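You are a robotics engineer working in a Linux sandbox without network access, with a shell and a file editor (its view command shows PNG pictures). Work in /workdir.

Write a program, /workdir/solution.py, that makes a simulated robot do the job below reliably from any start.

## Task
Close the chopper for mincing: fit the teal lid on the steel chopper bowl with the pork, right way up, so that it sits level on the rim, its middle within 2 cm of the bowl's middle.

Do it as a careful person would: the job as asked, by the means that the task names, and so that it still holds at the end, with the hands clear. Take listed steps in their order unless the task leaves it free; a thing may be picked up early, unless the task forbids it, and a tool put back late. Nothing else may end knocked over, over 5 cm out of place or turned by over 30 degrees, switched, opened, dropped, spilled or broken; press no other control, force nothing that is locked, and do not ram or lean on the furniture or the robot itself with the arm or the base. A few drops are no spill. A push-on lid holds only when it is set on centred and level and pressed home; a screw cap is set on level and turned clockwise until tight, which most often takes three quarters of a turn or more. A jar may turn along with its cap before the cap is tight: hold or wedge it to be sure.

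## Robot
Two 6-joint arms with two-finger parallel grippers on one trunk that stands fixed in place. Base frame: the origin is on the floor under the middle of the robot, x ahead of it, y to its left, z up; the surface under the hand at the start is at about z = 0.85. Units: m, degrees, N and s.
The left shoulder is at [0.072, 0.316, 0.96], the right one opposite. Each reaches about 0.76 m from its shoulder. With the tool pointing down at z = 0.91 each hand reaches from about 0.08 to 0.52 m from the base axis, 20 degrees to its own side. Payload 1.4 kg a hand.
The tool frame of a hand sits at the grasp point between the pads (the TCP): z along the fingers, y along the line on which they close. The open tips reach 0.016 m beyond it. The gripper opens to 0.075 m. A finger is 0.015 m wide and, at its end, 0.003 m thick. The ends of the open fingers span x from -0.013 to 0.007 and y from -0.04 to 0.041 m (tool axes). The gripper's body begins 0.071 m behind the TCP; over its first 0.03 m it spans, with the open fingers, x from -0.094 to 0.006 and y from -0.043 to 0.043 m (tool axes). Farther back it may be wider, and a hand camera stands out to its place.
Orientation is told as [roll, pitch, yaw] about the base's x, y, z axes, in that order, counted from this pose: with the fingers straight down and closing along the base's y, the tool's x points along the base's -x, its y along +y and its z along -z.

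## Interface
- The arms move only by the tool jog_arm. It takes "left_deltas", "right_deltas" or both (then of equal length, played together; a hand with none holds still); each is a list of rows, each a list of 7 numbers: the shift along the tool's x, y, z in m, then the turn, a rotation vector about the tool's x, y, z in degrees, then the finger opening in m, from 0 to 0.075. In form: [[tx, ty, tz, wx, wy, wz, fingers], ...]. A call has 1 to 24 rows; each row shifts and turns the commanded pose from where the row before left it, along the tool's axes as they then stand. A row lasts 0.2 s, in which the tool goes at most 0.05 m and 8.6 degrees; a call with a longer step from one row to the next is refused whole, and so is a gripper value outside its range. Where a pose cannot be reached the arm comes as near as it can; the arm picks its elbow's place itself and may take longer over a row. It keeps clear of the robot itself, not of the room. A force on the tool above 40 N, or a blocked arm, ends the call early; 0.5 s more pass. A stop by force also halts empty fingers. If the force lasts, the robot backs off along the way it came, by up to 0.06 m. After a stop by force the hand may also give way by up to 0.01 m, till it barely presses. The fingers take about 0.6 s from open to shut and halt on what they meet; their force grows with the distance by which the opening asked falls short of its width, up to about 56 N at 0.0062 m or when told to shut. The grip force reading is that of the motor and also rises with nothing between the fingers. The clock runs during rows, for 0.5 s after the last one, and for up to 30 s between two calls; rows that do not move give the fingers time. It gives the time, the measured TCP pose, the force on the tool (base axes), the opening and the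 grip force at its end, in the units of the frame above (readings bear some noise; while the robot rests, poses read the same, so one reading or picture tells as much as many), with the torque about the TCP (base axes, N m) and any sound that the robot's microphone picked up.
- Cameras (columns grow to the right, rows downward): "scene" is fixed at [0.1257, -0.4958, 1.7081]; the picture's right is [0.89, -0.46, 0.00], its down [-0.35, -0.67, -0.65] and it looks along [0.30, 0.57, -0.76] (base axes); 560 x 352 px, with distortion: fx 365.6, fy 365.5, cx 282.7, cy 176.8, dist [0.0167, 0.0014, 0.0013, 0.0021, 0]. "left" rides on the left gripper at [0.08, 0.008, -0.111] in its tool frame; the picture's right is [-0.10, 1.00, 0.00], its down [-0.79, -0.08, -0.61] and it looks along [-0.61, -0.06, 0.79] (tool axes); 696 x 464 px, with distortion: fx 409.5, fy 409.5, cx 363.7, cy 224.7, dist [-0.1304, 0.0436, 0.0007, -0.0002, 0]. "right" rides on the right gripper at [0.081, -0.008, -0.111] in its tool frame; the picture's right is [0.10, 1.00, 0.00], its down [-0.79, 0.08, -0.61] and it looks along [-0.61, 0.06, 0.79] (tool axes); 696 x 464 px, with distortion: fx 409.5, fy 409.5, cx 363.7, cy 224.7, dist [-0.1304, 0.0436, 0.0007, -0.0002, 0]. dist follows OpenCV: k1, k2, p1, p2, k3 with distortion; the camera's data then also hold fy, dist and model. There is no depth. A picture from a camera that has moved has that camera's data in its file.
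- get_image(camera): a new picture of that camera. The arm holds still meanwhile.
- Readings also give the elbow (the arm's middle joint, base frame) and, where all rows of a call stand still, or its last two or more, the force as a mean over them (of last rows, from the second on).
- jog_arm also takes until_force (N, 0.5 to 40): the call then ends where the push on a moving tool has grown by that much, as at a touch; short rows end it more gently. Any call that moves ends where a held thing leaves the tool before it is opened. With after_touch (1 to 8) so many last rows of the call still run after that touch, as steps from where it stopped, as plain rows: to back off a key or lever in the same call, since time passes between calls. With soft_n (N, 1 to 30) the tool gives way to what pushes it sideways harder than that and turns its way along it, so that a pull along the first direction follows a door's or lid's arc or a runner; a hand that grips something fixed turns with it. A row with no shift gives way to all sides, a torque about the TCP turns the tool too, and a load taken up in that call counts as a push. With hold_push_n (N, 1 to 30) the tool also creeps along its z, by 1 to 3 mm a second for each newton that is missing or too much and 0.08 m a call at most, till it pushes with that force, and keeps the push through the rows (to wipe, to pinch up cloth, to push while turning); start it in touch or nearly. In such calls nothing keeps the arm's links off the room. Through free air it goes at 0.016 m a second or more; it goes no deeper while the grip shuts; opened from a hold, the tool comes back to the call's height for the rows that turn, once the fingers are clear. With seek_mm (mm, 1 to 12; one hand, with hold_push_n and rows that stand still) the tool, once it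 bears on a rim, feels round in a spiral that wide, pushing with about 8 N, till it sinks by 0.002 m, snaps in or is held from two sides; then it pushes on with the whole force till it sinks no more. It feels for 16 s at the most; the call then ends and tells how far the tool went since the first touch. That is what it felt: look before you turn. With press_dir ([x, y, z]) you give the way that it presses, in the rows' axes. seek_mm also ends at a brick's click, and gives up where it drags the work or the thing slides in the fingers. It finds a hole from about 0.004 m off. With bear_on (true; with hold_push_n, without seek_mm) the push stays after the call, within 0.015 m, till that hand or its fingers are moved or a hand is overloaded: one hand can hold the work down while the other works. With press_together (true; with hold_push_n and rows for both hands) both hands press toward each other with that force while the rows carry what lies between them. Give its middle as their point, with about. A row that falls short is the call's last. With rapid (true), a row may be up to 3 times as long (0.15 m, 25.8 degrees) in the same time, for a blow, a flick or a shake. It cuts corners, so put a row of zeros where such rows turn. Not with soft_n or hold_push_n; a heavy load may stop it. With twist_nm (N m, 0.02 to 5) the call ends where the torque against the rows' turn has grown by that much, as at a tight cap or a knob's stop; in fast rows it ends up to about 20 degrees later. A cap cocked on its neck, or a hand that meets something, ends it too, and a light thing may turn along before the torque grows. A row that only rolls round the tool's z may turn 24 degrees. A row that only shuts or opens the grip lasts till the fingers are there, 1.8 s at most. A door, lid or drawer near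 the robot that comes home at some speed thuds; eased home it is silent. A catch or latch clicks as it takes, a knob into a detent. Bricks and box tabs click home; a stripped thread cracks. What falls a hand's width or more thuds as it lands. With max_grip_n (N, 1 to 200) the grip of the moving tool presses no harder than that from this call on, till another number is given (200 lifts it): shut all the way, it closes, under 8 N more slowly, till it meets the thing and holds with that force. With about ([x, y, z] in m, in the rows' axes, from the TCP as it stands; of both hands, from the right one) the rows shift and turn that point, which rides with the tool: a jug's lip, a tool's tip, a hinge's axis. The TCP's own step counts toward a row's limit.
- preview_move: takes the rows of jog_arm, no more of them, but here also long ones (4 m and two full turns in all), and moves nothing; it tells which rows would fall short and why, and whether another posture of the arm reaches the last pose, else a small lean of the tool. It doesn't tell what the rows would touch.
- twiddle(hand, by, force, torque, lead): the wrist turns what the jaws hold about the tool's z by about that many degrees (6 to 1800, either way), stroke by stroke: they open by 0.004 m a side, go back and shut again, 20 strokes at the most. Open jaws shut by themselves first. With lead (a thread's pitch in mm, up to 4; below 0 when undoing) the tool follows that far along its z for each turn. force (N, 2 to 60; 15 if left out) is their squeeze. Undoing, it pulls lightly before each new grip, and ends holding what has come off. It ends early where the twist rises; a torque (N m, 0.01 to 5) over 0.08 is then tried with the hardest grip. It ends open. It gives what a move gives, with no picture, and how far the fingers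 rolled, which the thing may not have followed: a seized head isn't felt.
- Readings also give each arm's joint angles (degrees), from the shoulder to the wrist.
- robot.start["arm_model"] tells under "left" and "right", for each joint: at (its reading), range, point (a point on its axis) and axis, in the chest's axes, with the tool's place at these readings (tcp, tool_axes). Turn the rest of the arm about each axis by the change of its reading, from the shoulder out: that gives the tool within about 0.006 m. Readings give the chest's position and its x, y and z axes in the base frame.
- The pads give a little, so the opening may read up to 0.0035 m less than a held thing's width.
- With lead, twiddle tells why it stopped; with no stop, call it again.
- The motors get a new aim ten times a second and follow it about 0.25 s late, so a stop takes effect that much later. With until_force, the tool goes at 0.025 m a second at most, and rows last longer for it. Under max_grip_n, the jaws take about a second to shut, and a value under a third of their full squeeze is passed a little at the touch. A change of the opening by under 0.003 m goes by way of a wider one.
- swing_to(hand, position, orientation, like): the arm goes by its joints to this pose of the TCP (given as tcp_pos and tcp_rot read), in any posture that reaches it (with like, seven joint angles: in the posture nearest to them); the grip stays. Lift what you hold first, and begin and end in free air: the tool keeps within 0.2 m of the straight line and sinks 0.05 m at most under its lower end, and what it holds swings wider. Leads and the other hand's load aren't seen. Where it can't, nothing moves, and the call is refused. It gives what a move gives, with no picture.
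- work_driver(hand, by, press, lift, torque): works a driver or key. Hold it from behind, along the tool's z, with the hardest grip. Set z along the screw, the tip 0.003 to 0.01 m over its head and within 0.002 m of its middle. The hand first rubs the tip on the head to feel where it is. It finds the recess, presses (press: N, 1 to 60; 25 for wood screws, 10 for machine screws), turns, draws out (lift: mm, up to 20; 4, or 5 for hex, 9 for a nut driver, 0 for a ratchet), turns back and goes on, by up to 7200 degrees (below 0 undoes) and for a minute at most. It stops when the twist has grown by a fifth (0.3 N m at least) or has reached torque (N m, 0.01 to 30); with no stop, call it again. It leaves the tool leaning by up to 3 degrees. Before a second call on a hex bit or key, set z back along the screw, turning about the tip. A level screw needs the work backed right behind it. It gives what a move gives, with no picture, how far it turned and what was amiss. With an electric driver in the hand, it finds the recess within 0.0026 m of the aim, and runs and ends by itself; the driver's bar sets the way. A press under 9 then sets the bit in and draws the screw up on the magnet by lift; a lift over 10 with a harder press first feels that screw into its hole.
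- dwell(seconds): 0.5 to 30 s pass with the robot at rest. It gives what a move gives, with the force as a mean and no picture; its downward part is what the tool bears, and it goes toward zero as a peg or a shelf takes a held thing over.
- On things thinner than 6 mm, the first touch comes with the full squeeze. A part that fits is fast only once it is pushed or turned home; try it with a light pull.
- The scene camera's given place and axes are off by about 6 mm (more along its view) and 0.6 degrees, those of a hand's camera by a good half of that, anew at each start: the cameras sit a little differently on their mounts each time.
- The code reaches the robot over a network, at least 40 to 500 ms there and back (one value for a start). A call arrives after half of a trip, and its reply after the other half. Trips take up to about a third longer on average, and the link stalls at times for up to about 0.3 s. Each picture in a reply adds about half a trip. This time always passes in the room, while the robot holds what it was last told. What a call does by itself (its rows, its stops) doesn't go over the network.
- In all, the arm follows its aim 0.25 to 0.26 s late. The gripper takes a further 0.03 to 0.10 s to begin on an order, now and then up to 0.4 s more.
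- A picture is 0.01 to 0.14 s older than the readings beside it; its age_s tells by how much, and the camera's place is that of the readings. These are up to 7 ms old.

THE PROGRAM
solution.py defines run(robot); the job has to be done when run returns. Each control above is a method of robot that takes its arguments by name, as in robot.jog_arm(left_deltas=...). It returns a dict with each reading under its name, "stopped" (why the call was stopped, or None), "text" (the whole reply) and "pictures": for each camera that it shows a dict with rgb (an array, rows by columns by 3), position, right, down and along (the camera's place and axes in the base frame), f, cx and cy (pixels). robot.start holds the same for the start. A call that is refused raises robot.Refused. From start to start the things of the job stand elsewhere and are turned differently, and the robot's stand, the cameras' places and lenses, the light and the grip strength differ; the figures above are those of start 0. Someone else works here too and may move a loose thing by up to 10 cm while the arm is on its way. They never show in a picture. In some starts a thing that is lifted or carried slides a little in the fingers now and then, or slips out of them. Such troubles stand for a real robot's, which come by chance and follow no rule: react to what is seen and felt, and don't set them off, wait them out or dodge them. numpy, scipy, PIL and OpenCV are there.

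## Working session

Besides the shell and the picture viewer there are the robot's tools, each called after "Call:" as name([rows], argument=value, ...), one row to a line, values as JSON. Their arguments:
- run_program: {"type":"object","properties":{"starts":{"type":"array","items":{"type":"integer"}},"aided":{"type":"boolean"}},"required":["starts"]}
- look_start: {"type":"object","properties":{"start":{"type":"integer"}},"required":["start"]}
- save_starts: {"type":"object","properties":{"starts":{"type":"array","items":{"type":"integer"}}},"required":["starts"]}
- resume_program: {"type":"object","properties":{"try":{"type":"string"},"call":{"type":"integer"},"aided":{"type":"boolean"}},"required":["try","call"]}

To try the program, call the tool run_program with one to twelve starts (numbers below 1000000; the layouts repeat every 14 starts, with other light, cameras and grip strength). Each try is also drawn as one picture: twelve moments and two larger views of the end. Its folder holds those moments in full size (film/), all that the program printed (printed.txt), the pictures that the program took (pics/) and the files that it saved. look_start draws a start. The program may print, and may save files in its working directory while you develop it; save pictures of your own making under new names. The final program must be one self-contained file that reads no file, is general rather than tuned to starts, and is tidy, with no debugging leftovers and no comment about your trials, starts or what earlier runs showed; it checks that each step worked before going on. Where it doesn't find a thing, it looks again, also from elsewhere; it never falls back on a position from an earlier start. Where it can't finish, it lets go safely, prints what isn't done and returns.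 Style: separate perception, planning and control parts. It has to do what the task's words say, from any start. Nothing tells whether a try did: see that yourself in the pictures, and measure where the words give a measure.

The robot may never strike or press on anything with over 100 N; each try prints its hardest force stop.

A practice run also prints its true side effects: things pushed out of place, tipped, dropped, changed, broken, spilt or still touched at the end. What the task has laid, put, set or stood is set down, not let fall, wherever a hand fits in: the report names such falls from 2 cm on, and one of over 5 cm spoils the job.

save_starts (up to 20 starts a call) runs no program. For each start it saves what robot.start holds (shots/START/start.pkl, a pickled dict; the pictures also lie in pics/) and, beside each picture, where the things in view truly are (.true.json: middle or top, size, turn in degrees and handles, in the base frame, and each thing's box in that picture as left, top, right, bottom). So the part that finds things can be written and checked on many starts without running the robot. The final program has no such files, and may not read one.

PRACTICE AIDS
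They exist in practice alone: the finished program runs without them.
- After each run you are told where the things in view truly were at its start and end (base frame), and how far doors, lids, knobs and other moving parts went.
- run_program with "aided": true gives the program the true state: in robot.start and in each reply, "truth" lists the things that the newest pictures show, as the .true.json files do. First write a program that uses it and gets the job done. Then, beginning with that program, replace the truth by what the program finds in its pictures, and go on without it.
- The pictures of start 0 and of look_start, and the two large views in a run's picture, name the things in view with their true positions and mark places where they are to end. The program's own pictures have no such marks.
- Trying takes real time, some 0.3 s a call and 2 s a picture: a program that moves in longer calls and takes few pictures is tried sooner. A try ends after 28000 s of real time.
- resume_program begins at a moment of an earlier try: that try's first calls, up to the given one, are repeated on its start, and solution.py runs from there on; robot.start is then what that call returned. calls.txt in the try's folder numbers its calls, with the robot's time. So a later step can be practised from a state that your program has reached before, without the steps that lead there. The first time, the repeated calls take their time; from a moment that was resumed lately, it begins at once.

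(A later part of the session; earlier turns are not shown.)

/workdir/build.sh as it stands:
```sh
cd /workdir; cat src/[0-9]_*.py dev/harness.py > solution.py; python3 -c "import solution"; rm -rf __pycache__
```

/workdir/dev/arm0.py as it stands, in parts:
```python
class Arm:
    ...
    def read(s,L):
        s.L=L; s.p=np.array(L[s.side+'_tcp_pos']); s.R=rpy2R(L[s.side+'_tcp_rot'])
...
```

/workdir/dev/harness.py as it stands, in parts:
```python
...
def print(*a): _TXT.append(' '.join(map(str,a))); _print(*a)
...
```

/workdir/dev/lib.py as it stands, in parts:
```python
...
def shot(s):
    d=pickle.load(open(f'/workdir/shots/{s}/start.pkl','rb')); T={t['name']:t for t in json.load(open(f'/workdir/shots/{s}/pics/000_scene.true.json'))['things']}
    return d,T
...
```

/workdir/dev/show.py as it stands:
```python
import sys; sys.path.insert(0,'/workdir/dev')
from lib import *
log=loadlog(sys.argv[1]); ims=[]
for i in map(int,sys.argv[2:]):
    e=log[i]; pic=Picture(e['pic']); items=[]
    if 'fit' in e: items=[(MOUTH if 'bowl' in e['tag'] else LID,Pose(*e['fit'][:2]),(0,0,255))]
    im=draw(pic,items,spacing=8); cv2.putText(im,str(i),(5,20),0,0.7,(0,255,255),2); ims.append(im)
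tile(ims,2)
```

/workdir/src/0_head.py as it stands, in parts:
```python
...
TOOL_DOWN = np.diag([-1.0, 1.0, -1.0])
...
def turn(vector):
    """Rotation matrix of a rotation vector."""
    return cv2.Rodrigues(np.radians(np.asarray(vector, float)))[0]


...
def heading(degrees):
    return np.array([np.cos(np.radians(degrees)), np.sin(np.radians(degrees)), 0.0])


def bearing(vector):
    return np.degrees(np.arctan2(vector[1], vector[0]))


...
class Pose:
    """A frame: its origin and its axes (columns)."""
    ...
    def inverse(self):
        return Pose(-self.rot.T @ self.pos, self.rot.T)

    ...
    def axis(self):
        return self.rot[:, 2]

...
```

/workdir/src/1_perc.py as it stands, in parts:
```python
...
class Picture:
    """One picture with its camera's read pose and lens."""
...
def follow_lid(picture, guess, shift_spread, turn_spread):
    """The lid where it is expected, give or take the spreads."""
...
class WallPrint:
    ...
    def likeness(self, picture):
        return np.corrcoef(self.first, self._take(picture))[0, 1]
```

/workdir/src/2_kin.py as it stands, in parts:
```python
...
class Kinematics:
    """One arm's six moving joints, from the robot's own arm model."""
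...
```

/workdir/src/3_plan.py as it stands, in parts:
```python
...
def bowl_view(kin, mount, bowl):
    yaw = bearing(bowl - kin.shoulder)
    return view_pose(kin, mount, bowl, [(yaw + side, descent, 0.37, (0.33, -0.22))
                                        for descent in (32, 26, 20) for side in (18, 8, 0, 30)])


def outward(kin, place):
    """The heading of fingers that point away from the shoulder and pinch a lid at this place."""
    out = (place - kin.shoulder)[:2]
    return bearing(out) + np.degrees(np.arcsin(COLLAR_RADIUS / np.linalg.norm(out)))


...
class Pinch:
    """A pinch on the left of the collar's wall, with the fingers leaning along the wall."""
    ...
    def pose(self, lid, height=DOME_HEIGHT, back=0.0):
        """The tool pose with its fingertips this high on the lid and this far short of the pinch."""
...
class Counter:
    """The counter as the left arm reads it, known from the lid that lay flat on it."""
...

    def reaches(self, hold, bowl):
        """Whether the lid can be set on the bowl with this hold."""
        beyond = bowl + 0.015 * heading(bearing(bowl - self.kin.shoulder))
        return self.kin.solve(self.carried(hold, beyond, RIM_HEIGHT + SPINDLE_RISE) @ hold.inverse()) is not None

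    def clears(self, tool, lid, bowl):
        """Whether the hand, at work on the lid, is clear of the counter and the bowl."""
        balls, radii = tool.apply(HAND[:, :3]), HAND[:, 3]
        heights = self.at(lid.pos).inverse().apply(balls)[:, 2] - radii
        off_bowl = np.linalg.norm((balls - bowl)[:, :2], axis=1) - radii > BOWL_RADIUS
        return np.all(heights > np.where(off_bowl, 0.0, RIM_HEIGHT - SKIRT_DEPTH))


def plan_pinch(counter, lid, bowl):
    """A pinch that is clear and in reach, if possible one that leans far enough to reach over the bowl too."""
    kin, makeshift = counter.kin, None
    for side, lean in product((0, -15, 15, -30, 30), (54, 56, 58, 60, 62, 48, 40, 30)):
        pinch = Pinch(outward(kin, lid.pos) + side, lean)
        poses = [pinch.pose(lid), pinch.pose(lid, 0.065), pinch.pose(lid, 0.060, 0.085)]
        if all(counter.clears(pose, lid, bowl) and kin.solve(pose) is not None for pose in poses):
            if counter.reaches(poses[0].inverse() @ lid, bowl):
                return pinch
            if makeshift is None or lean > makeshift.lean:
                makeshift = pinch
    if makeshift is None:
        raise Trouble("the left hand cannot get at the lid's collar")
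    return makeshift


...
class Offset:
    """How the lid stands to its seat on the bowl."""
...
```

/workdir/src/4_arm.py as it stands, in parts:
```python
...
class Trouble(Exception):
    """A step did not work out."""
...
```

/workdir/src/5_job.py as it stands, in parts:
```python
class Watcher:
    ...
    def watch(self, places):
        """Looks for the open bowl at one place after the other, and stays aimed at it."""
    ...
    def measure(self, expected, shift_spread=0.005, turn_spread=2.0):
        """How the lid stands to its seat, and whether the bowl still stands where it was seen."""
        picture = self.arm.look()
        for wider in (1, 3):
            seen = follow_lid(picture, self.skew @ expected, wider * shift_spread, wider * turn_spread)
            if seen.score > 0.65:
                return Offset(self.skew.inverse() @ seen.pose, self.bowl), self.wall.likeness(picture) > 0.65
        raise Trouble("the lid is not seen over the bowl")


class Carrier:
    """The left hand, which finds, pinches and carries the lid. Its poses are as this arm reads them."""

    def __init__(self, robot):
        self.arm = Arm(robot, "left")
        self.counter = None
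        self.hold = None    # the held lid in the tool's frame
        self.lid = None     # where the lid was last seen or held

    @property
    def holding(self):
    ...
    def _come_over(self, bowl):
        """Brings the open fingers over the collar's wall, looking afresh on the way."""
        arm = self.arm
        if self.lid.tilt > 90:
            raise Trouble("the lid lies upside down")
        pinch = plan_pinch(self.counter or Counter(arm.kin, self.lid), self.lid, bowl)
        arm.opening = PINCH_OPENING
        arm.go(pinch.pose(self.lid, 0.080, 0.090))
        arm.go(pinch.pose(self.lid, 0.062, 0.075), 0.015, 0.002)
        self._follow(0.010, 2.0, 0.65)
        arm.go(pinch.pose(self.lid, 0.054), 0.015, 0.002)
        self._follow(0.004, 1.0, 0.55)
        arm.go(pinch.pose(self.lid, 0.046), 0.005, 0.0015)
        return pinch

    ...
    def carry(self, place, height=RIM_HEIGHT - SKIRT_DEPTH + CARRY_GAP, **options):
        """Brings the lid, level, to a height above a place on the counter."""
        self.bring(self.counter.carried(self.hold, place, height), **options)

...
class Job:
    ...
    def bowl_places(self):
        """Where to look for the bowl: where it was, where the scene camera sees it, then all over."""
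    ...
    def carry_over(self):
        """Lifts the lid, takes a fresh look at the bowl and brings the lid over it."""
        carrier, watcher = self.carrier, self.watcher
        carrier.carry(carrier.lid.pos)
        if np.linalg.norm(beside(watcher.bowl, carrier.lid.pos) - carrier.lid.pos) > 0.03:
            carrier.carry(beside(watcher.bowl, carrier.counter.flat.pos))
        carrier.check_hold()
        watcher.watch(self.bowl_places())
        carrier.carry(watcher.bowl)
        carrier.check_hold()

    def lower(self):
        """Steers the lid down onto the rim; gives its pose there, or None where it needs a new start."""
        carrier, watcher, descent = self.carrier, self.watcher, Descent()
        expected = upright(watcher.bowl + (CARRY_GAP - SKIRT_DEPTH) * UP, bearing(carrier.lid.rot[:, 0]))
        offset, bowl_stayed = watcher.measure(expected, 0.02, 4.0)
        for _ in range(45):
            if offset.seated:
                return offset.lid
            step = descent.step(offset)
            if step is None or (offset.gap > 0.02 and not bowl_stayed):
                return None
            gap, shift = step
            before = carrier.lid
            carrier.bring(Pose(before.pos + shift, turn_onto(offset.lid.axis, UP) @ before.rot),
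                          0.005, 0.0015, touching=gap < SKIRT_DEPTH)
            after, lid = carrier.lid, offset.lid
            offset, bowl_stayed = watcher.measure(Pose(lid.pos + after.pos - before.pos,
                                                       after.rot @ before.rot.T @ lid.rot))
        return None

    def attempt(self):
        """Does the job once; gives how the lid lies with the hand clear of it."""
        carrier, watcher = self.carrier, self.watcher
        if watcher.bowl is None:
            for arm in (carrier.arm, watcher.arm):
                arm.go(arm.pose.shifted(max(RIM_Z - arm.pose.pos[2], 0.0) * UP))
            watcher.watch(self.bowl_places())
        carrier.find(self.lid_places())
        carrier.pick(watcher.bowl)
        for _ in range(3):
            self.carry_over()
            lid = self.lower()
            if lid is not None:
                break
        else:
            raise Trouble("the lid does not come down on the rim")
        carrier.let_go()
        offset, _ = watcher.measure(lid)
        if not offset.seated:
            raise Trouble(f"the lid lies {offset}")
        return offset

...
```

```bash
cd /workdir; cat > dev/t27.py <<'E'
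import sys; sys.path.insert(0,'/workdir/dev')
from lib import *
d,T=shot(5); kin=Kinematics(d,'left'); kr=Kinematics(d,'right')
mount=Pose(np.array(d['right_tcp_pos']),Rotation.from_euler('xyz',d['right_tcp_rot'],degrees=True).as_matrix()@TOOL_DOWN).inverse()@Picture(d['pictures']['right']).pose
for tilt in (-5,0,5):
  lid=Pose(np.array([0.6,0.3,0.85]),turn([0,tilt,0])); c=Counter(kin,lid)
  for lean in (54,58,62,66):
    p=Pinch(outward(kin,lid.pos),lean); hold=p.pose(lid).inverse()@lid
    r=[r for r in np.arange(0.3,0.85,0.005) if c.reaches(hold,np.r_[kin.shoulder[:2],0]+r*heading(-35))]
    print(tilt,lean,round(min(r),3),round(max(r),3),c.clears(p.pose(lid),lid,np.array([0.5,-0.1,0.98])))
for y in np.arange(0.2,-0.15,-0.05):
    print(round(y,2),[ (round(float(np.hypot(x-kin.shoulder[0],y-kin.shoulder[1])),2), int(bowl_view(kr,mount,np.array([x,y,0.98])) is not None)) for x in np.arange(0.38,0.7,0.05)])
print([ (s,np.round(shot(s)[1]['chopper bowl rim']['top'][:2],2).tolist()) for s in range(14)])
E
python3 dev/t27.py
```

```text
-5 54 0.3 0.65 True
-5 58 0.3 0.665 True
-5 62 0.3 0.685 True
-5 66 0.3 0.7 False
0 54 0.3 0.615 True
0 58 0.3 0.64 True
0 62 0.3 0.655 True
0 66 0.3 0.675 False
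5 54 0.3 0.585 True
5 58 0.3 0.605 True
5 62 0.3 0.63 True
5 66 0.3 0.65 False
0.2 [(0.34, 1), (0.38, 1), (0.43, 1), (0.48, 1), (0.53, 1), (0.58, 1), (0.63, 0)]
0.15 [(0.35, 1), (0.4, 1), (0.45, 1), (0.49, 1), (0.54, 1), (0.59, 1), (0.64, 1)]
0.1 [(0.38, 1), (0.42, 1), (0.47, 1), (0.51, 1), (0.56, 1), (0.6, 1), (0.65, 1)]
0.05 [(0.41, 1), (0.45, 1), (0.49, 1), (0.53, 1), (0.58, 1), (0.62, 1), (0.67, 1)]
0.0 [(0.44, 1), (0.48, 1), (0.52, 1), (0.56, 1), (0.6, 1), (0.64, 1), (0.69, 1)]
-0.05 [(0.47, 1), (0.51, 1), (0.55, 1), (0.59, 1), (0.63, 1), (0.67, 1), (0.71, 1)]
-0.1 [(0.51, 1), (0.54, 1), (0.58, 1), (0.62, 1), (0.66, 1), (0.7, 1), (0.74, 1)]
[(0, [0.53, 0.03]), (1, [0.48, 0.03]), (2, [0.48, 0.03]), (3, [0.48, 0.03]), (4, [0.53, 0.03]), (5, [0.58, -0.02]), (6, [0.48, 0.03]), (7, [0.58, 0.08]), (8, [0.53, 0.03]), (9, [0.58, 0.08]), (10, [0.53, 0.03]), (11, [0.58, -0.02]), (12, [0.53, 0.08]), (13, [0.53, 0.03])]
```

```bash
cd /workdir; python3 - <<'E'
p='src/3_plan.py'; s=open(p).read()
s=s.replace('''    def reaches(self, hold, bowl):
        """Whether the lid can be set on the bowl with this hold."""
        beyond = bowl + 0.015 * heading(bearing(bowl - self.kin.shoulder))''','''    def reaches(self, hold, bowl, spare):
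        """Whether the lid can be set on the bowl with this hold, with so much reach to spare."""
        beyond = bowl + spare * heading(bearing(bowl - self.kin.shoulder))''')
s=s.replace("def plan_pinch(counter, lid, bowl):","def plan_pinch(counter, lid, bowl, spare):").replace("if counter.reaches(poses[0].inverse() @ lid, bowl):","if counter.reaches(poses[0].inverse() @ lid, bowl, spare):")
open(p,'w').write(s)
p='src/5_job.py'; s=open(p).read()
s=s.replace('''        self.lid = None     # where the lid was last seen or held
''','''        self.lid = None     # where the lid was last seen or held
        self.spare = 0.015  # the reach beyond the bowl that a pinch should allow
''')
s=s.replace("Counter(arm.kin, self.lid), self.lid, bowl)","Counter(arm.kin, self.lid), self.lid, bowl, self.spare)")
s=s.replace('''        watcher.watch(self.bowl_places())
        carrier.carry(watcher.bowl)
''','''        watcher.watch(self.bowl_places())
        if not carrier.counter.reaches(carrier.hold, watcher.bowl, -0.04):
            raise Trouble("the lid cannot be brought over the bowl as it is held")
        carrier.carry(watcher.bowl)
''')
s=s.replace('gives its pose there, or None where it needs a new start.','gives its pose there, or None where the bowl has been moved.')
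s=s.replace('''        for _ in range(45):
            if offset.seated:
                return offset.lid
            step = descent.step(offset)
            if step is None or (offset.gap > 0.02 and not bowl_stayed):
                return None
''','''        for _ in range(35):
            if offset.gap > 0.02 and not bowl_stayed:
                return None
            if offset.seated:
                return offset.lid
            step = descent.step(offset)
            if step is None:
                break
''')
s=s.replace('''                                                       after.rot @ before.rot.T @ lid.rot))
        return None
''','''                                                       after.rot @ before.rot.T @ lid.rot))
        carrier.spare += 0.02
        raise Trouble("the lid does not come down on the rim")
''')
s=s.replace('''        else:
            raise Trouble("the lid does not come down on the rim")
''','''        else:
            raise Trouble("the bowl does not stay where it was seen")
''')
old=s[s.index("        for wider in (1, 3):"):s.index("class Carrier")]
new='''        seen = follow_lid(picture, self.skew @ expected, shift_spread, turn_spread)
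        if seen.score < 0.7:
            wider = follow_lid(picture, self.skew @ expected, 3 * shift_spread, 3 * turn_spread)
            seen = max(seen, wider, key=lambda sighting: sighting.score)
        if seen.score < 0.55:
            raise Trouble("the lid is not seen over the bowl")
        return Offset(self.skew.inverse() @ seen.pose, self.bowl), self.wall.likeness(picture) > 0.65


'''
s=s.replace(old,new)
open(p,'w').write(s)
p='dev/harness.py'; s=open(p).read()
s=s.replace("_MV=[]\n","""_pp=plan_pinch
def plan_pinch(*a):
    p=_pp(*a); _TXT.append(f'PINCH {p}'); return p
_MV=[]
""",1); open(p,'w').write(s)
E
sh build.sh
```

```text
(no output)
```

Call:
run_program(starts=[38,74,53,71,60,62,39,75], aided=true)

```text
start 38: the program ran to its end; ended at 76 s after 56 calls; force stops 0; side effects: none; picture: runs/017_start38/film.png
truly, at the start (base frame, m): teal chopper lid middle [0.579, 0.347, 0.871], turned -90.0 degrees; chopper bowl rim top [0.531, 0.031, 0.98], turned -90.0 degrees; cooker less key middle [0.553, -0.272, 0.91], slid to -0.0 (shut 0.0, open 0.002); black induction cooker middle [0.707, -0.227, 0.88], turned -90.0 degrees; shallow steel pan middle [0.688, -0.498, 0.896], turned -90.0 degrees; white chopper spindle middle [0.531, 0.031, 0.931], turned -90.0 degrees; steel chopper bowl middle [0.531, 0.031, 0.916], turned -66.0 degrees; steel stock pot middle [0.755, -0.226, 1.005], turned -90.0 degrees; top left drawer unit drawer middle [0.682, -0.075, 0.721], slid to 0.0 (shut 0.0, open 0.495); yellow gas hose middle [0.64, 0.554, 0.827]; dark steel tray middle [0.705, -0.569, 0.858], turned -90.0 degrees
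truly, at the end (base frame, m): teal chopper lid middle [0.532, 0.03, 0.992], turned -126.0 degrees; chopper bowl rim top [0.531, 0.031, 0.98], turned -90.0 degrees; cooker less key middle [0.553, -0.272, 0.91], slid to -0.0 (shut 0.0, open 0.002); steel chopper bowl middle [0.531, 0.031, 0.916], turned -66.0 degrees; white chopper spindle middle [0.531, 0.031, 0.931], turned -90.0 degrees; steel stock pot middle [0.755, -0.226, 1.005], turned -90.0 degrees; black induction cooker middle [0.707, -0.227, 0.88], turned -90.0 degrees
truly, parts that move: cooker less key slides from 0 (shut) to 2 (open) mm: -0 at the start, -0 to -0 on the way, -0 at the end; top left drawer unit drawer slides from 0 (shut) to 495 (open) mm: 0 at the start, 0 to 0 on the way, 0 at the end; orange gas valve turns from 0 (shut) to 180 (open) degrees: 0 at the start, 0 to 0 on the way, 0 at the end; pulse key slides from 0 (shut) to 3 (open) mm: -0 at the start, -0 to -0 on the way, -0 at the end; round middle key slides from 0 (shut) to 3 (open) mm: -0 at the start, -0 to -0 on the way, -0 at the end; crescent key slides from 0 (shut) to 3 (open) mm: -0 at the start, -0 to -0 on the way, -0 at the end; interlock pin slides from 0 (shut) to 5 (open) mm: -0 at the start, -0 to -0 on the way, -0 at the end
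The chopper is closed: the lid lies 1.6 mm off centre, -0.6 mm above its seat and tilted by 0.6 degrees.

start 74: the program ran to its end; ended at 68 s after 52 calls; force stops 0; side effects: none; picture: runs/017_start74/film.png
truly, at the start (base frame, m): teal chopper lid middle [0.556, 0.349, 0.871], turned -90.0 degrees; chopper bowl rim top [0.531, 0.031, 0.98], turned -90.0 degrees; black induction cooker middle [0.707, -0.227, 0.88], turned -90.0 degrees; orange gas valve middle [0.063, 0.438, 0.655], turned to 0.0 degrees (shut 0.0, open 180.0); shallow steel pan middle [0.688, -0.498, 0.896], turned -90.0 degrees; white chopper spindle middle [0.531, 0.031, 0.931], turned -90.0 degrees; steel chopper bowl middle [0.531, 0.031, 0.916], turned -66.0 degrees; steel stock pot middle [0.755, -0.226, 1.005], turned -90.0 degrees; top left drawer unit drawer middle [0.682, -0.075, 0.721], slid to 0.0 (shut 0.0, open 0.495); yellow gas hose middle [0.64, 0.554, 0.827]; dark steel tray middle [0.705, -0.569, 0.858], turned -90.0 degrees
truly, at the end (base frame, m): teal chopper lid middle [0.533, 0.031, 0.992], turned -122.0 degrees; chopper bowl rim top [0.531, 0.031, 0.98], turned -90.0 degrees; cooker less key middle [0.553, -0.272, 0.91], slid to -0.0 (shut 0.0, open 0.002); steel chopper bowl middle [0.531, 0.031, 0.916], turned -66.0 degrees; white chopper spindle middle [0.531, 0.031, 0.931], turned -90.0 degrees; steel stock pot middle [0.755, -0.226, 1.005], turned -90.0 degrees; black induction cooker middle [0.707, -0.227, 0.88], turned -90.0 degrees
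truly, parts that move: orange gas valve turns from 0 (shut) to 180 (open) degrees: 0 at the start, 0 to 0 on the way, 0 at the end; top left drawer unit drawer slides from 0 (shut) to 495 (open) mm: 0 at the start, 0 to 0 on the way, 0 at the end; pulse key slides from 0 (shut) to 3 (open) mm: -0 at the start, -0 to -0 on the way, -0 at the end; round middle key slides from 0 (shut) to 3 (open) mm: -0 at the start, -0 to -0 on the way, -0 at the end; crescent key slides from 0 (shut) to 3 (open) mm: -0 at the start, -0 to -0 on the way, -0 at the end; cooker less key slides from 0 (shut) to 2 (open) mm: -0 at the start, -0 to -0 on the way, -0 at the end
The chopper is closed: the lid lies 2.2 mm off centre, 0.3 mm above its seat and tilted by 0.2 degrees.

start 53: the program ran to its end; ended at 84 s after 50 calls; force stops 0; side effects: none; picture: runs/017_start53/film.png
truly, at the start (base frame, m): teal chopper lid middle [0.597, 0.286, 0.871], turned -90.0 degrees; chopper bowl rim top [0.581, -0.019, 0.98], turned -90.0 degrees; white chopper spindle middle [0.581, -0.019, 0.931], turned -90.0 degrees; steel chopper bowl middle [0.581, -0.019, 0.916], turned -66.0 degrees; orange gas valve middle [0.113, 0.388, 0.655], turned to 0.0 degrees (shut 0.0, open 180.0); black induction cooker middle [0.757, -0.277, 0.88], turned -90.0 degrees; top left drawer unit drawer middle [0.732, -0.125, 0.721], slid to 0.0 (shut 0.0, open 0.495); steel stock pot middle [0.805, -0.276, 1.005], turned -90.0 degrees; shallow steel pan middle [0.738, -0.548, 0.896], turned -90.0 degrees; yellow gas hose middle [0.69, 0.504, 0.827]
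truly, at the end (base frame, m): teal chopper lid middle [0.58, -0.018, 0.992], turned -117.0 degrees; chopper bowl rim top [0.581, -0.019, 0.98], turned -90.0 degrees; steel chopper bowl middle [0.581, -0.019, 0.916], turned -66.0 degrees; white chopper spindle middle [0.581, -0.019, 0.931], turned -90.0 degrees; cooker less key middle [0.603, -0.322, 0.91], slid to -0.0 (shut 0.0, open 0.002); cooker more key middle [0.603, -0.353, 0.91], slid to -0.0 (shut 0.0, open 0.002); cooker power key middle [0.603, -0.386, 0.91], slid to -0.0 (shut 0.0, open 0.002); steel stock pot middle [0.805, -0.276, 1.005], turned -90.0 degrees; black induction cooker middle [0.757, -0.277, 0.88], turned -90.0 degrees
truly, parts that move: orange gas valve turns from 0 (shut) to 180 (open) degrees: 0 at the start, 0 to 0 on the way, 0 at the end; top left drawer unit drawer slides from 0 (shut) to 495 (open) mm: 0 at the start, 0 to 0 on the way, 0 at the end; cooker less key slides from 0 (shut) to 2 (open) mm: -0 at the start, -0 to -0 on the way, -0 at the end; cooker more key slides from 0 (shut) to 2 (open) mm: -0 at the start, -0 to -0 on the way, -0 at the end; cooker power key slides from 0 (shut) to 2 (open) mm: -0 at the start, -0 to -0 on the way, -0 at the end; pulse key slides from 0 (shut) to 3 (open) mm: -0 at the start, -0 to -0 on the way, -0 at the end; crescent key slides from 0 (shut) to 3 (open) mm: -0 at the start, -0 to -0 on the way, -0 at the end; interlock pin slides from 0 (shut) to 5 (open) mm: -0 at the start, -0 to -0 on the way, -0 at the end
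The chopper is closed: the lid lies 1.2 mm off centre, 1.1 mm above its seat and tilted by 0.3 degrees.

start 71: the program ran to its end; ended at 67 s after 53 calls; force stops 0; side effects: none; picture: runs/017_start71/film.png
truly, at the start (base frame, m): teal chopper lid middle [0.523, 0.331, 0.871], turned -90.0 degrees; chopper bowl rim top [0.481, 0.031, 0.98], turned -90.0 degrees; cooker more key middle [0.503, -0.303, 0.91], slid to -0.0 (shut 0.0, open 0.002); cooker less key middle [0.503, -0.272, 0.91], slid to -0.0 (shut 0.0, open 0.002); black induction cooker middle [0.657, -0.227, 0.88], turned -90.0 degrees; shallow steel pan middle [0.638, -0.498, 0.896], turned -90.0 degrees; domed steel lid middle [0.638, -0.498, 0.963], turned -90.0 degrees; steel stock pot middle [0.705, -0.226, 1.005], turned -90.0 degrees; white chopper spindle middle [0.481, 0.031, 0.931], turned -90.0 degrees; steel chopper bowl middle [0.481, 0.031, 0.916], turned -66.0 degrees; top left drawer unit drawer middle [0.632, -0.075, 0.721], slid to 0.0 (shut 0.0, open 0.495); orange gas valve middle [0.013, 0.438, 0.655], turned to 0.0 degrees (shut 0.0, open 180.0); yellow gas hose middle [0.59, 0.554, 0.827]; dark steel tray middle [0.655, -0.569, 0.858], turned -90.0 degrees; dark red dishcloth middle [0.567, -0.682, 0.86], its own corners [[0.506, -0.617, 0.857], [0.505, -0.742, 0.857], [0.51, -0.745, 0.863], [0.509, -0.62, 0.863]], 52% lying open; second left drawer unit drawer middle [0.632, -0.075, 0.579], slid to 0.0 (shut 0.0, open 0.495)
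truly, at the end (base frame, m): teal chopper lid middle [0.482, 0.03, 0.992], turned -119.0 degrees; chopper bowl rim top [0.481, 0.031, 0.98], turned -90.0 degrees; steel chopper bowl middle [0.481, 0.031, 0.916], turned -66.0 degrees; white chopper spindle middle [0.481, 0.031, 0.931], turned -90.0 degrees; steel stock pot middle [0.705, -0.226, 1.005], turned -90.0 degrees; black induction cooker middle [0.657, -0.227, 0.88], turned -90.0 degrees; yellow gas hose middle [0.59, 0.554, 0.827]; domed steel lid middle [0.638, -0.498, 0.963], turned -90.0 degrees
truly, parts that move: cooker more key slides from 0 (shut) to 2 (open) mm: -0 at the start, -0 to -0 on the way, -0 at the end; cooker less key slides from 0 (shut) to 2 (open) mm: -0 at the start, -0 to -0 on the way, -0 at the end; top left drawer unit drawer slides from 0 (shut) to 495 (open) mm: 0 at the start, 0 to 0 on the way, 0 at the end; orange gas valve turns from 0 (shut) to 180 (open) degrees: 0 at the start, 0 to 0 on the way, 0 at the end; second left drawer unit drawer slides from 0 (shut) to 495 (open) mm: 0 at the start, 0 to 0 on the way, 0 at the end; pulse key slides from 0 (shut) to 3 (open) mm: -0 at the start, -0 to -0 on the way, -0 at the end; round middle key slides from 0 (shut) to 3 (open) mm: -0 at the start, -0 to -0 on the way, -0 at the end; crescent key slides from 0 (shut) to 3 (open) mm: -0 at the start, -0 to -0 on the way, -0 at the end
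The chopper is closed: the lid lies 1.3 mm off centre, 0.7 mm above its seat and tilted by 0.4 degrees.

start 60: the program ran to its end; ended at 89 s after 58 calls; force stops 0; side effects: none; picture: runs/017_start60/film.png
truly, at the start (base frame, m): teal chopper lid middle [0.556, 0.349, 0.871], turned -90.0 degrees; chopper bowl rim top [0.531, 0.031, 0.98], turned -90.0 degrees; black induction cooker middle [0.707, -0.227, 0.88], turned -90.0 degrees; orange gas valve middle [0.063, 0.438, 0.655], turned to 0.0 degrees (shut 0.0, open 180.0); shallow steel pan middle [0.688, -0.498, 0.896], turned -90.0 degrees; white chopper spindle middle [0.531, 0.031, 0.931], turned -90.0 degrees; domed steel lid middle [0.688, -0.498, 0.963], turned -90.0 degrees; steel chopper bowl middle [0.531, 0.031, 0.916], turned -66.0 degrees; steel stock pot middle [0.755, -0.226, 1.005], turned -90.0 degrees; top left drawer unit drawer middle [0.682, -0.075, 0.721], slid to 0.0 (shut 0.0, open 0.495); yellow gas hose middle [0.64, 0.554, 0.827]; dark steel tray middle [0.705, -0.569, 0.858], turned -90.0 degrees; dark red dishcloth middle [0.617, -0.682, 0.86], its own corners [[0.556, -0.617, 0.857], [0.555, -0.742, 0.857], [0.56, -0.745, 0.863], [0.559, -0.62, 0.863]], 52% lying open
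truly, at the end (base frame, m): teal chopper lid middle [0.533, 0.03, 0.992], turned -118.0 degrees; chopper bowl rim top [0.531, 0.031, 0.98], turned -90.0 degrees; cooker less key middle [0.553, -0.272, 0.91], slid to -0.0 (shut 0.0, open 0.002); steel chopper bowl middle [0.531, 0.031, 0.916], turned -66.0 degrees; cooker more key middle [0.553, -0.303, 0.91], slid to -0.0 (shut 0.0, open 0.002); white chopper spindle middle [0.531, 0.031, 0.931], turned -90.0 degrees; steel stock pot middle [0.755, -0.226, 1.005], turned -90.0 degrees; black induction cooker middle [0.707, -0.227, 0.88], turned -90.0 degrees
truly, parts that move: orange gas valve turns from 0 (shut) to 180 (open) degrees: 0 at the start, 0 to 0 on the way, 0 at the end; top left drawer unit drawer slides from 0 (shut) to 495 (open) mm: 0 at the start, 0 to 0 on the way, 0 at the end; cooker less key slides from 0 (shut) to 2 (open) mm: -0 at the start, -0 to -0 on the way, -0 at the end; cooker more key slides from 0 (shut) to 2 (open) mm: -0 at the start, -0 to -0 on the way, -0 at the end; pulse key slides from 0 (shut) to 3 (open) mm: -0 at the start, -0 to -0 on the way, -0 at the end; round middle key slides from 0 (shut) to 3 (open) mm: -0 at the start, -0 to -0 on the way, -0 at the end; crescent key slides from 0 (shut) to 3 (open) mm: -0 at the start, -0 to -0 on the way, -0 at the end
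The chopper is closed: the lid lies 2.5 mm off centre, 0.2 mm above its seat and tilted by 0.9 degrees.

start 62: the program ran to its end; ended at 70 s after 54 calls; force stops 0; side effects: none; picture: runs/017_start62/film.png
truly, at the start (base frame, m): teal chopper lid middle [0.509, 0.346, 0.871], turned -90.0 degrees; chopper bowl rim top [0.481, 0.031, 0.98], turned -90.0 degrees; black induction cooker middle [0.657, -0.227, 0.88], turned -90.0 degrees; shallow steel pan middle [0.638, -0.498, 0.896], turned -90.0 degrees; domed steel lid middle [0.638, -0.498, 0.963], turned -90.0 degrees; steel stock pot middle [0.705, -0.226, 1.005], turned -90.0 degrees; white chopper spindle middle [0.481, 0.031, 0.931], turned -90.0 degrees; steel chopper bowl middle [0.481, 0.031, 0.916], turned -66.0 degrees; top left drawer unit drawer middle [0.632, -0.075, 0.721], slid to 0.0 (shut 0.0, open 0.495); yellow gas hose middle [0.59, 0.554, 0.827]; dark steel tray middle [0.655, -0.569, 0.858], turned -90.0 degrees; dark red dishcloth middle [0.567, -0.682, 0.86], its own corners [[0.506, -0.617, 0.857], [0.505, -0.742, 0.857], [0.51, -0.745, 0.863], [0.509, -0.62, 0.863]], 52% lying open; second left drawer unit drawer middle [0.632, -0.075, 0.579], slid to 0.0 (shut 0.0, open 0.495)
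truly, at the end (base frame, m): teal chopper lid middle [0.481, 0.03, 0.992], turned -124.0 degrees; chopper bowl rim top [0.481, 0.031, 0.98], turned -90.0 degrees; cooker less key middle [0.503, -0.272, 0.91], slid to -0.0 (shut 0.0, open 0.002); steel chopper bowl middle [0.481, 0.031, 0.916], turned -66.0 degrees; cooker more key middle [0.503, -0.303, 0.91], slid to -0.0 (shut 0.0, open 0.002); white chopper spindle middle [0.481, 0.031, 0.931], turned -90.0 degrees; cooker power key middle [0.503, -0.336, 0.91], slid to -0.0 (shut 0.0, open 0.002); steel stock pot middle [0.705, -0.226, 1.005], turned -90.0 degrees; black induction cooker middle [0.657, -0.227, 0.88], turned -90.0 degrees; yellow gas hose middle [0.59, 0.554, 0.827]
truly, parts that move: top left drawer unit drawer slides from 0 (shut) to 495 (open) mm: 0 at the start, 0 to 0 on the way, 0 at the end; second left drawer unit drawer slides from 0 (shut) to 495 (open) mm: 0 at the start, 0 to 0 on the way, 0 at the end; cooker more key slides from 0 (shut) to 2 (open) mm: -0 at the start, -0 to -0 on the way, -0 at the end; cooker less key slides from 0 (shut) to 2 (open) mm: -0 at the start, -0 to -0 on the way, -0 at the end; cooker power key slides from 0 (shut) to 2 (open) mm: -0 at the start, -0 to -0 on the way, -0 at the end; pulse key slides from 0 (shut) to 3 (open) mm: -0 at the start, -0 to -0 on the way, -0 at the end; round middle key slides from 0 (shut) to 3 (open) mm: -0 at the start, -0 to -0 on the way, -0 at the end; crescent key slides from 0 (shut) to 3 (open) mm: -0 at the start, -0 to -0 on the way, -0 at the end
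The chopper is closed: the lid lies 1.7 mm off centre, -0.1 mm above its seat and tilted by 1.1 degrees.

start 39: the program ran to its end; ended at 80 s after 61 calls; force stops 0; side effects: none; picture: runs/017_start39/film.png
truly, at the start (base frame, m): teal chopper lid middle [0.597, 0.286, 0.871], turned -90.0 degrees; chopper bowl rim top [0.581, -0.019, 0.98], turned -90.0 degrees; white chopper spindle middle [0.581, -0.019, 0.931], turned -90.0 degrees; steel chopper bowl middle [0.581, -0.019, 0.916], turned -66.0 degrees; orange gas valve middle [0.113, 0.388, 0.655], turned to 0.0 degrees (shut 0.0, open 180.0); black induction cooker middle [0.757, -0.277, 0.88], turned -90.0 degrees; top left drawer unit drawer middle [0.732, -0.125, 0.721], slid to 0.0 (shut 0.0, open 0.495); steel stock pot middle [0.805, -0.276, 1.005], turned -90.0 degrees; shallow steel pan middle [0.738, -0.548, 0.896], turned -90.0 degrees; yellow gas hose middle [0.69, 0.504, 0.827]
truly, at the end (base frame, m): teal chopper lid middle [0.583, -0.02, 0.992], turned -121.0 degrees; chopper bowl rim top [0.581, -0.019, 0.98], turned -90.0 degrees; steel chopper bowl middle [0.581, -0.019, 0.916], turned -66.0 degrees; white chopper spindle middle [0.581, -0.019, 0.931], turned -90.0 degrees; cooker less key middle [0.603, -0.322, 0.91], slid to -0.0 (shut 0.0, open 0.002); cooker more key middle [0.603, -0.353, 0.91], slid to -0.0 (shut 0.0, open 0.002); cooker power key middle [0.603, -0.386, 0.91], slid to -0.0 (shut 0.0, open 0.002); steel stock pot middle [0.805, -0.276, 1.005], turned -90.0 degrees; black induction cooker middle [0.757, -0.277, 0.88], turned -90.0 degrees
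truly, parts that move: orange gas valve turns from 0 (shut) to 180 (open) degrees: 0 at the start, 0 to 0 on the way, 0 at the end; top left drawer unit drawer slides from 0 (shut) to 495 (open) mm: 0 at the start, 0 to 0 on the way, 0 at the end; cooker less key slides from 0 (shut) to 2 (open) mm: -0 at the start, -0 to -0 on the way, -0 at the end; cooker more key slides from 0 (shut) to 2 (open) mm: -0 at the start, -0 to -0 on the way, -0 at the end; cooker power key slides from 0 (shut) to 2 (open) mm: -0 at the start, -0 to -0 on the way, -0 at the end; pulse key slides from 0 (shut) to 3 (open) mm: -0 at the start, -0 to -0 on the way, -0 at the end; round middle key slides from 0 (shut) to 3 (open) mm: -0 at the start, -0 to -0 on the way, -0 at the end; crescent key slides from 0 (shut) to 3 (open) mm: -0 at the start, -0 to -0 on the way, -0 at the end
The chopper is closed: the lid lies 1.9 mm off centre, 0.9 mm above its seat and tilted by 0.3 degrees.

start 75: the program ran to its end; ended at 147 s after 106 calls; force stops 0; side effects: none; picture: runs/017_start75/film.png
truly, at the start (base frame, m): teal chopper lid middle [0.625, 0.291, 0.871], turned -90.0 degrees; chopper bowl rim top [0.581, -0.019, 0.98], turned -90.0 degrees; cooker less key middle [0.603, -0.322, 0.91], slid to -0.0 (shut 0.0, open 0.002); white chopper spindle middle [0.581, -0.019, 0.931], turned -90.0 degrees; steel chopper bowl middle [0.581, -0.019, 0.916], turned -66.0 degrees; black induction cooker middle [0.757, -0.277, 0.88], turned -90.0 degrees; yellow gas hose middle [0.69, 0.504, 0.827]; orange gas valve middle [0.113, 0.388, 0.655], turned to 0.0 degrees (shut 0.0, open 180.0); top left drawer unit drawer middle [0.732, -0.125, 0.721], slid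 to 0.0 (shut 0.0, open 0.495); steel stock pot middle [0.805, -0.276, 1.005], turned -90.0 degrees; shallow steel pan middle [0.738, -0.548, 0.896], turned -90.0 degrees; cereal bowl middle [0.642, 0.315, 0.524], turned -98.0 degrees
truly, at the end (base frame, m): teal chopper lid middle [0.608, -0.041, 0.992], turned -128.0 degrees; chopper bowl rim top [0.608, -0.04, 0.98], turned -115.0 degrees; cooker less key middle [0.603, -0.322, 0.91], slid to -0.0 (shut 0.0, open 0.002); steel chopper bowl middle [0.608, -0.04, 0.916], turned -91.0 degrees; white chopper spindle middle [0.608, -0.04, 0.931], turned -117.0 degrees; steel stock pot middle [0.805, -0.276, 1.005], turned -90.0 degrees; black induction cooker middle [0.757, -0.277, 0.88], turned -90.0 degrees
truly, parts that move: cooker less key slides from 0 (shut) to 2 (open) mm: -0 at the start, -0 to -0 on the way, -0 at the end; orange gas valve turns from 0 (shut) to 180 (open) degrees: 0 at the start, 0 to 0 on the way, 0 at the end; top left drawer unit drawer slides from 0 (shut) to 495 (open) mm: 0 at the start, 0 to 0 on the way, 0 at the end; cooker more key slides from 0 (shut) to 2 (open) mm: -0 at the start, -0 to -0 on the way, -0 at the end; pulse key slides from 0 (shut) to 3 (open) mm: -0 at the start, -0 to -0 on the way, -0 at the end; round middle key slides from 0 (shut) to 3 (open) mm: -0 at the start, -0 to -0 on the way, -0 at the end; crescent key slides from 0 (shut) to 3 (open) mm: -0 at the start, -0 to -0 on the way, -0 at the end; interlock pin slides from 0 (shut) to 5 (open) mm: -0 at the start, -0 to -0 on the way, -0 at the end
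   !! 33 45.4 stopped in row 10 (left hand): the held thing left the tool; the commanded pose is now the measured one []
Trouble: stopped in row 10 (left hand): the held thing left the tool; the commanded pose is now the measured one.
   MOVED 68 steel chopper bowl [0.581, -0.019, 0.916] [0.579, -0.038, 0.932]
   MOVED 69 steel chopper bowl [0.579, -0.038, 0.932] [0.577, -0.044, 0.936]
   MOVED 73 steel chopper bowl [0.576, -0.044, 0.936] [0.574, -0.045, 0.937]
   MOVED 75 steel chopper bowl [0.575, -0.045, 0.936] [0.608, -0.04, 0.916]
The chopper is closed: the lid lies 1.6 mm off centre, 0.3 mm above its seat and tilted by 0.7 degrees.
```

```bash
cd /workdir; tail -n +12 runs/017_start75/dbg.txt | cut -c1-175 | head -40; grep PINCH runs/017*/dbg.txt | cut -c6-90
```

```text
[8/35 47s] s find_lid v0.66 m0.97 [639. 310. 837.] [-0.2  0.2] TRUE ([0.645, 0.309, 0.871], 0)
[9/37 52s] l find_lid v1.00 m0.96 [647. 302. 841.] [ 1.  -0.2] TRUE ([0.645, 0.309, 0.871], 0)
PINCH Pinch(yaw=np.float64(5.041934766493143), lean=54)
[10/44 63s] l follow_lid v1.00 m0.90 [649. 306. 848.] [ 0.7 -0.4] tip r89.9 z54.7 w0.0239 TRUE ([0.645, 0.309, 0.871], 0)
[11/48 68s] l follow_lid v0.46 m0.91 [648. 306. 850.] [ 0.6 -0.6] tip r51.0 z46.4 w0.0239 TRUE ([0.645, 0.309, 0.871], 0)
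[12/58 80s] l follow_lid v0.47 m0.70 [650. 307. 849.] [ 1.  -0.4] tip r50.6 z29.4 w0.0239 TRUE ([0.645, 0.309, 0.871], 0)
[13/62 85s] l follow_lid v0.49 m0.60 [652. 303. 875.] [ 2. -0.] tip r54.1 z30.1 w0.0042 TRUE ([0.647, 0.306, 0.896], 1)
[14/66 91s] l follow_lid v0.49 m0.75 [ 652.  302. 1032.] [ 0.8 -0.8] tip r55.1 z29.9 w0.0041 TRUE ([0.648, 0.308, 1.053], 0)
[15/67 91s] r find_bowl v1.00 m0.97 [577. -18. 968.] [-1.8  2.6] TRUE [0.581, -0.019, 0.98]
   MOVED 68 steel chopper bowl [0.581, -0.019, 0.916] [0.579, -0.038, 0.932]
   MOVED 69 steel chopper bowl [0.579, -0.038, 0.932] [0.577, -0.044, 0.936]
[16/71 99s] l follow_lid v0.51 m0.64 [ 575.    8. 1023.] [ 2.2 -6. ] tip r55.4 z32.6 w0.0027 TRUE ([0.577, 0.016, 1.044], 5)
[17/72 99s] r follow_lid v0.95 m0.94 off [-7.6 35.8 53. ] tilt [ 1.4 -4.5] wall 0.22 TRUE [ 3. 81. 36.] 5
   MOVED 73 steel chopper bowl [0.576, -0.044, 0.936] [0.574, -0.045, 0.937]
   MOVED 75 steel chopper bowl [0.575, -0.045, 0.936] [0.608, -0.04, 0.916]
[18/78 109s] l follow_lid v0.49 m0.76 [ 628.  290. 1029.] [-0.  -0.7] tip r54.6 z32.0 w0.0027 TRUE ([0.624, 0.294, 1.05], 0)
[19/79 109s] r find_bowl v1.00 m0.91 [606. -37. 970.] [-1.9  2.8] TRUE [0.608, -0.04, 0.98]
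[20/82 113s] r find_bowl v1.00 m0.95 [603. -37. 969.] [-1.7  2.7] TRUE [0.608, -0.04, 0.98]
[21/84 117s] l follow_lid v0.50 m0.64 [ 596.  -18. 1024.] [ 1.2 -3.8] tip r55.4 z32.7 w0.0027 TRUE ([0.594, -0.014, 1.044], 3)
[22/85 117s] r follow_lid v0.92 m0.96 off [-15.4  26.5  52. ] tilt [ 0.2 -2.4] wall 0.93 TRUE [-14.  26.  52.] 3
[23/89 123s] r follow_lid v1.00 m0.86 off [ 0.4 -0.2 52.2] tilt [-0.8  0.3] wall 0.89 TRUE [ 0.  0. 52.] 1
[24/93 129s] r follow_lid v1.00 m0.91 off [ 0.4 -0.  20.1] tilt [-0.2 -0.1] wall 0.75 TRUE [ 0.  0. 20.] 1
[25/97 133s] r follow_lid v1.00 m0.88 off [-0.9 -0.3 16.6] tilt [-0.1  0.2] wall 0.64 TRUE [-1.  0. 16.] 0
[26/99 136s] r follow_lid v1.00 m0.91 off [-1.3 -0.6  5.5] tilt [0.1 0.2] wall 0.41 TRUE [-2.  0.  5.] 1
[27/101 138s] r follow_lid v1.00 m0.92 off [ 0.5 -1.4  1. ] tilt [-0.2  0.4] wall 0.48 TRUE [ 0. -1.  1.] 0
[28/106 147s] r follow_lid v1.00 m0.96 off [ 0.6 -1.4  0.3] tilt [-0.2  0.6] wall 0.39 TRUE [ 0. -1.  0.] 0
The chopper is closed: the lid lies 1.6 mm off centre, 0.3 mm above its seat and tilted by 0.7 degrees.
017_start38/dbg.txt:PINCH Pinch(yaw=np.float64(8.294925279628366), lean=54)
017_start39/dbg.txt:PINCH Pinch(yaw=np.float64(1.1150077858784995), lean=54)
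017_start53/dbg.txt:PINCH Pinch(yaw=np.float64(0.7147461671252611), lean=54)
017_start60/dbg.txt:PINCH Pinch(yaw=np.float64(10.945303024714152), lean=54)
017_start62/dbg.txt:PINCH Pinch(yaw=np.float64(10.406805904760569), lean=54)
017_start71/dbg.txt:PINCH Pinch(yaw=np.float64(9.275634125201176), lean=54)
017_start74/dbg.txt:PINCH Pinch(yaw=np.float64(11.144737702313929), lean=54)
017_start75/dbg.txt:PINCH Pinch(yaw=np.float64(3.390835555114294), lean=54)
017_start75/dbg.txt:PINCH Pinch(yaw=np.float64(5.041934766493143), lean=54)
```

View /workdir/runs/017_start75/film.png

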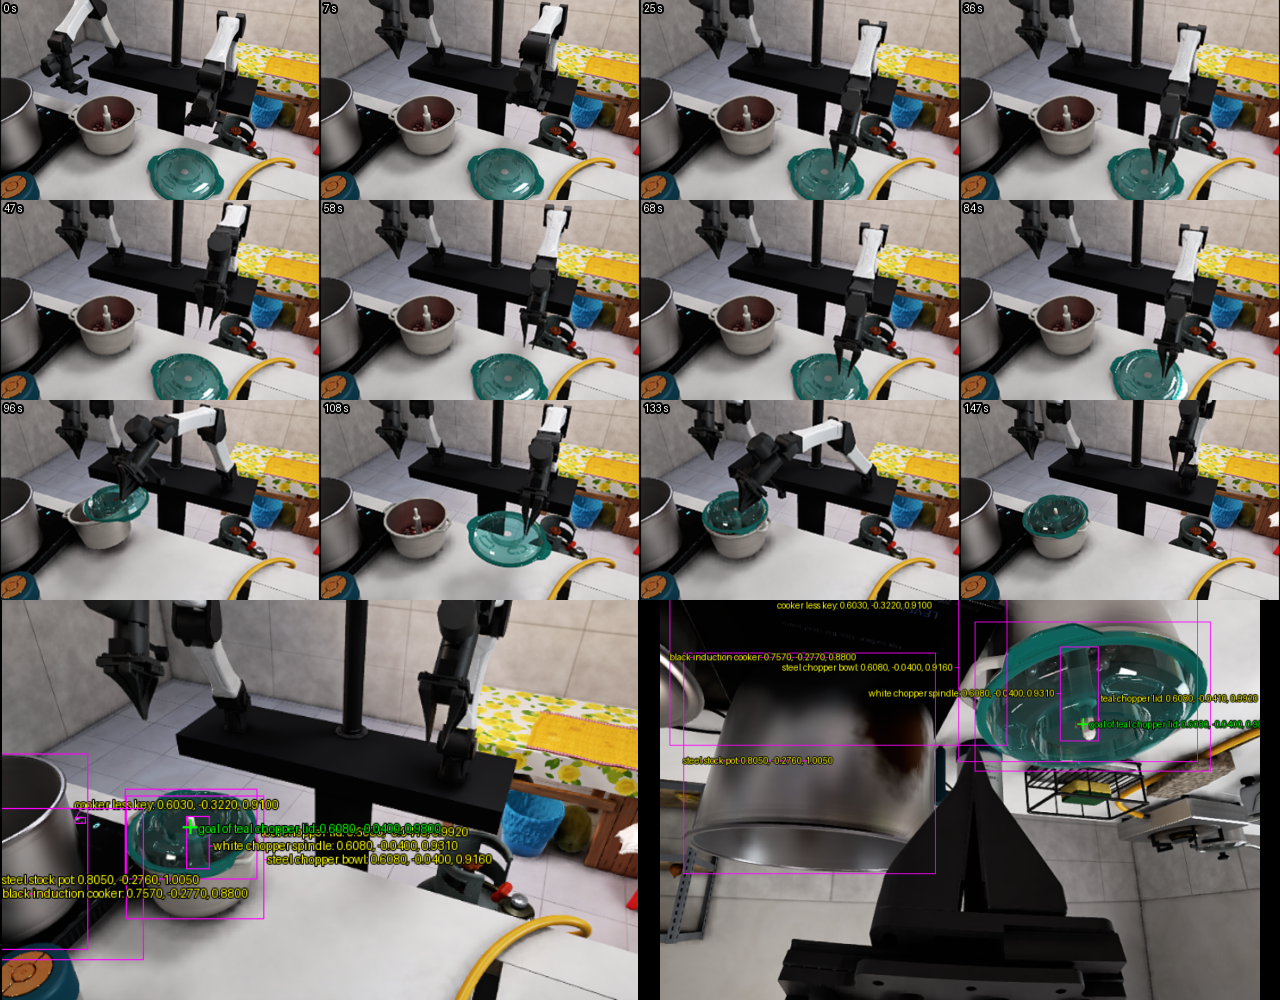

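```bash
cd /workdir; cat > dev/t28.py <<'E'
import sys; sys.path.insert(0,'/workdir/dev')
from lib import *
for d in sorted(glob.glob('/workdir/runs/01[27]_*')):
    log=pickle.load(open(d+'/log.pkl','rb')); M=pickle.load(open(d+'/mv.pkl','rb'))
    for i,e in enumerate(log[:-2]):
        if e.get('tag')=='follow_lid' and e['cam']=='left' and log[i+1].get('tag')=='follow_lid' and log[i+1]['cam']=='right':
            p=[x for x in log[:i] if x['cam']=='left'][-1]
            h=lambda x: Pose(*x['tool']).inverse()@Pose(*x['fit'][:2])
            pred=Pose(*e['tool'])@h(p); got=Pose(*e['fit'][:2]); r=log[i+1]
            t=r['truth'].get('teal chopper lid'); t0=p['truth'].get('teal chopper lid')
            lv=Pose(*r['bowl']).rot.T; tl=np.degrees((lv@r['fit'][1][:,2])[:2])
            print(d[14:],'pred tilt',np.degrees(pred.axis[:2]).round(1),'slid',((got.pos-pred.pos)*1000).round(),np.degrees((got.axis-pred.axis)[:2]).round(1),'true z',t0['centre'][2],'->',t['centre'][2],'tilt',t0['tilt'],tl.round(1),'gap',round(r['off'][2]*1000))
E
python3 dev/t28.py; python3 dev/show.py 017_start75 14 16 17 21
```

```text
012_start14 pred tilt [ 0.1 -1.6] slid [-1.  1. -0.] [-0.2 -0.2] true z 1.052 -> 1.041 tilt 1 [-0.5 -1.1] gap 50
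012_start15 pred tilt [ 3.7 -3.5] slid [ 2. -1. -2.] [-1.5 -1. ] true z 1.047 -> 1.043 tilt 1 [-1.2 -2.3] gap 52
012_start16 pred tilt [-0.3 -3.6] slid [ 0. -0. -0.] [0.3 0. ] true z 1.045 -> 1.042 tilt 0 [-1.1 -1.8] gap 50
012_start17 pred tilt [-3.6 -0.4] slid [ 1. -0. -0.] [ 0.3 -0.2] true z 1.047 -> 1.047 tilt 1 [-1.7 -1.5] gap 55
012_start18 pred tilt [0.6 4.7] slid [-1.  0. -0.] [0.9 0.1] true z 1.047 -> 1.046 tilt 1 [ 0.3 -0.5] gap 55
012_start19 pred tilt [-0.2 -1. ] slid [-1. -1.  0.] [0.2 0.1] true z 1.047 -> 1.05 tilt 0 [-0.5 -0.2] gap 58
012_start8 pred tilt [ 0.1 -2.9] slid [-1.  0. -0.] [-0.  -0.1] true z 1.047 -> 1.044 tilt 0 [-1.1 -0.4] gap 54
017_start38 pred tilt [-2.2 -0.1] slid [-0. -0.  0.] [-0.1 -0. ] true z 1.05 -> 1.044 tilt 0 [-0.2 -1.9] gap 52
017_start39 pred tilt [-1.5 -0.6] slid [-2.  1. -2.] [1.5 0.2] true z 1.047 -> 1.045 tilt 0 [ 1.2 -1.3] gap 54
017_start53 pred tilt [-1.5 -0.5] slid [-1. -1.  0.] [0.  0.3] true z 1.047 -> 1.047 tilt 1 [-0.2 -1.4] gap 55
017_start60 pred tilt [0.6 3.3] slid [-0.  1. -0.] [0.  0.2] true z 1.047 -> 1.042 tilt 0 [ 0.3 -1.3] gap 51
017_start62 pred tilt [-0.3 -6.5] slid [ 1.  1. -0.] [ 0.1 -0.1] true z 1.05 -> 1.041 tilt 0 [-0.  -2.1] gap 50
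017_start71 pred tilt [ 3.7 -2.4] slid [-3.  0. -2.] [1.6 0.3] true z 1.051 -> 1.047 tilt 0 [1.8 0.3] gap 56
017_start74 pred tilt [-0.   3.5] slid [ 0. -1. -0.] [-0.   0.2] true z 1.047 -> 1.043 tilt 0 [-0.2 -1.9] gap 52
017_start75 pred tilt [-0.2 -2.1] slid [-3.  3. -5.] [ 2.4 -3.9] true z 1.053 -> 1.045 tilt 0 [ 1.4 -4.5] gap 53
017_start75 pred tilt [ 0.1 -2.6] slid [-0. -0. -1.] [ 1.1 -1.2] true z 1.05 -> 1.044 tilt 0 [ 0.2 -2.4] gap 52
```

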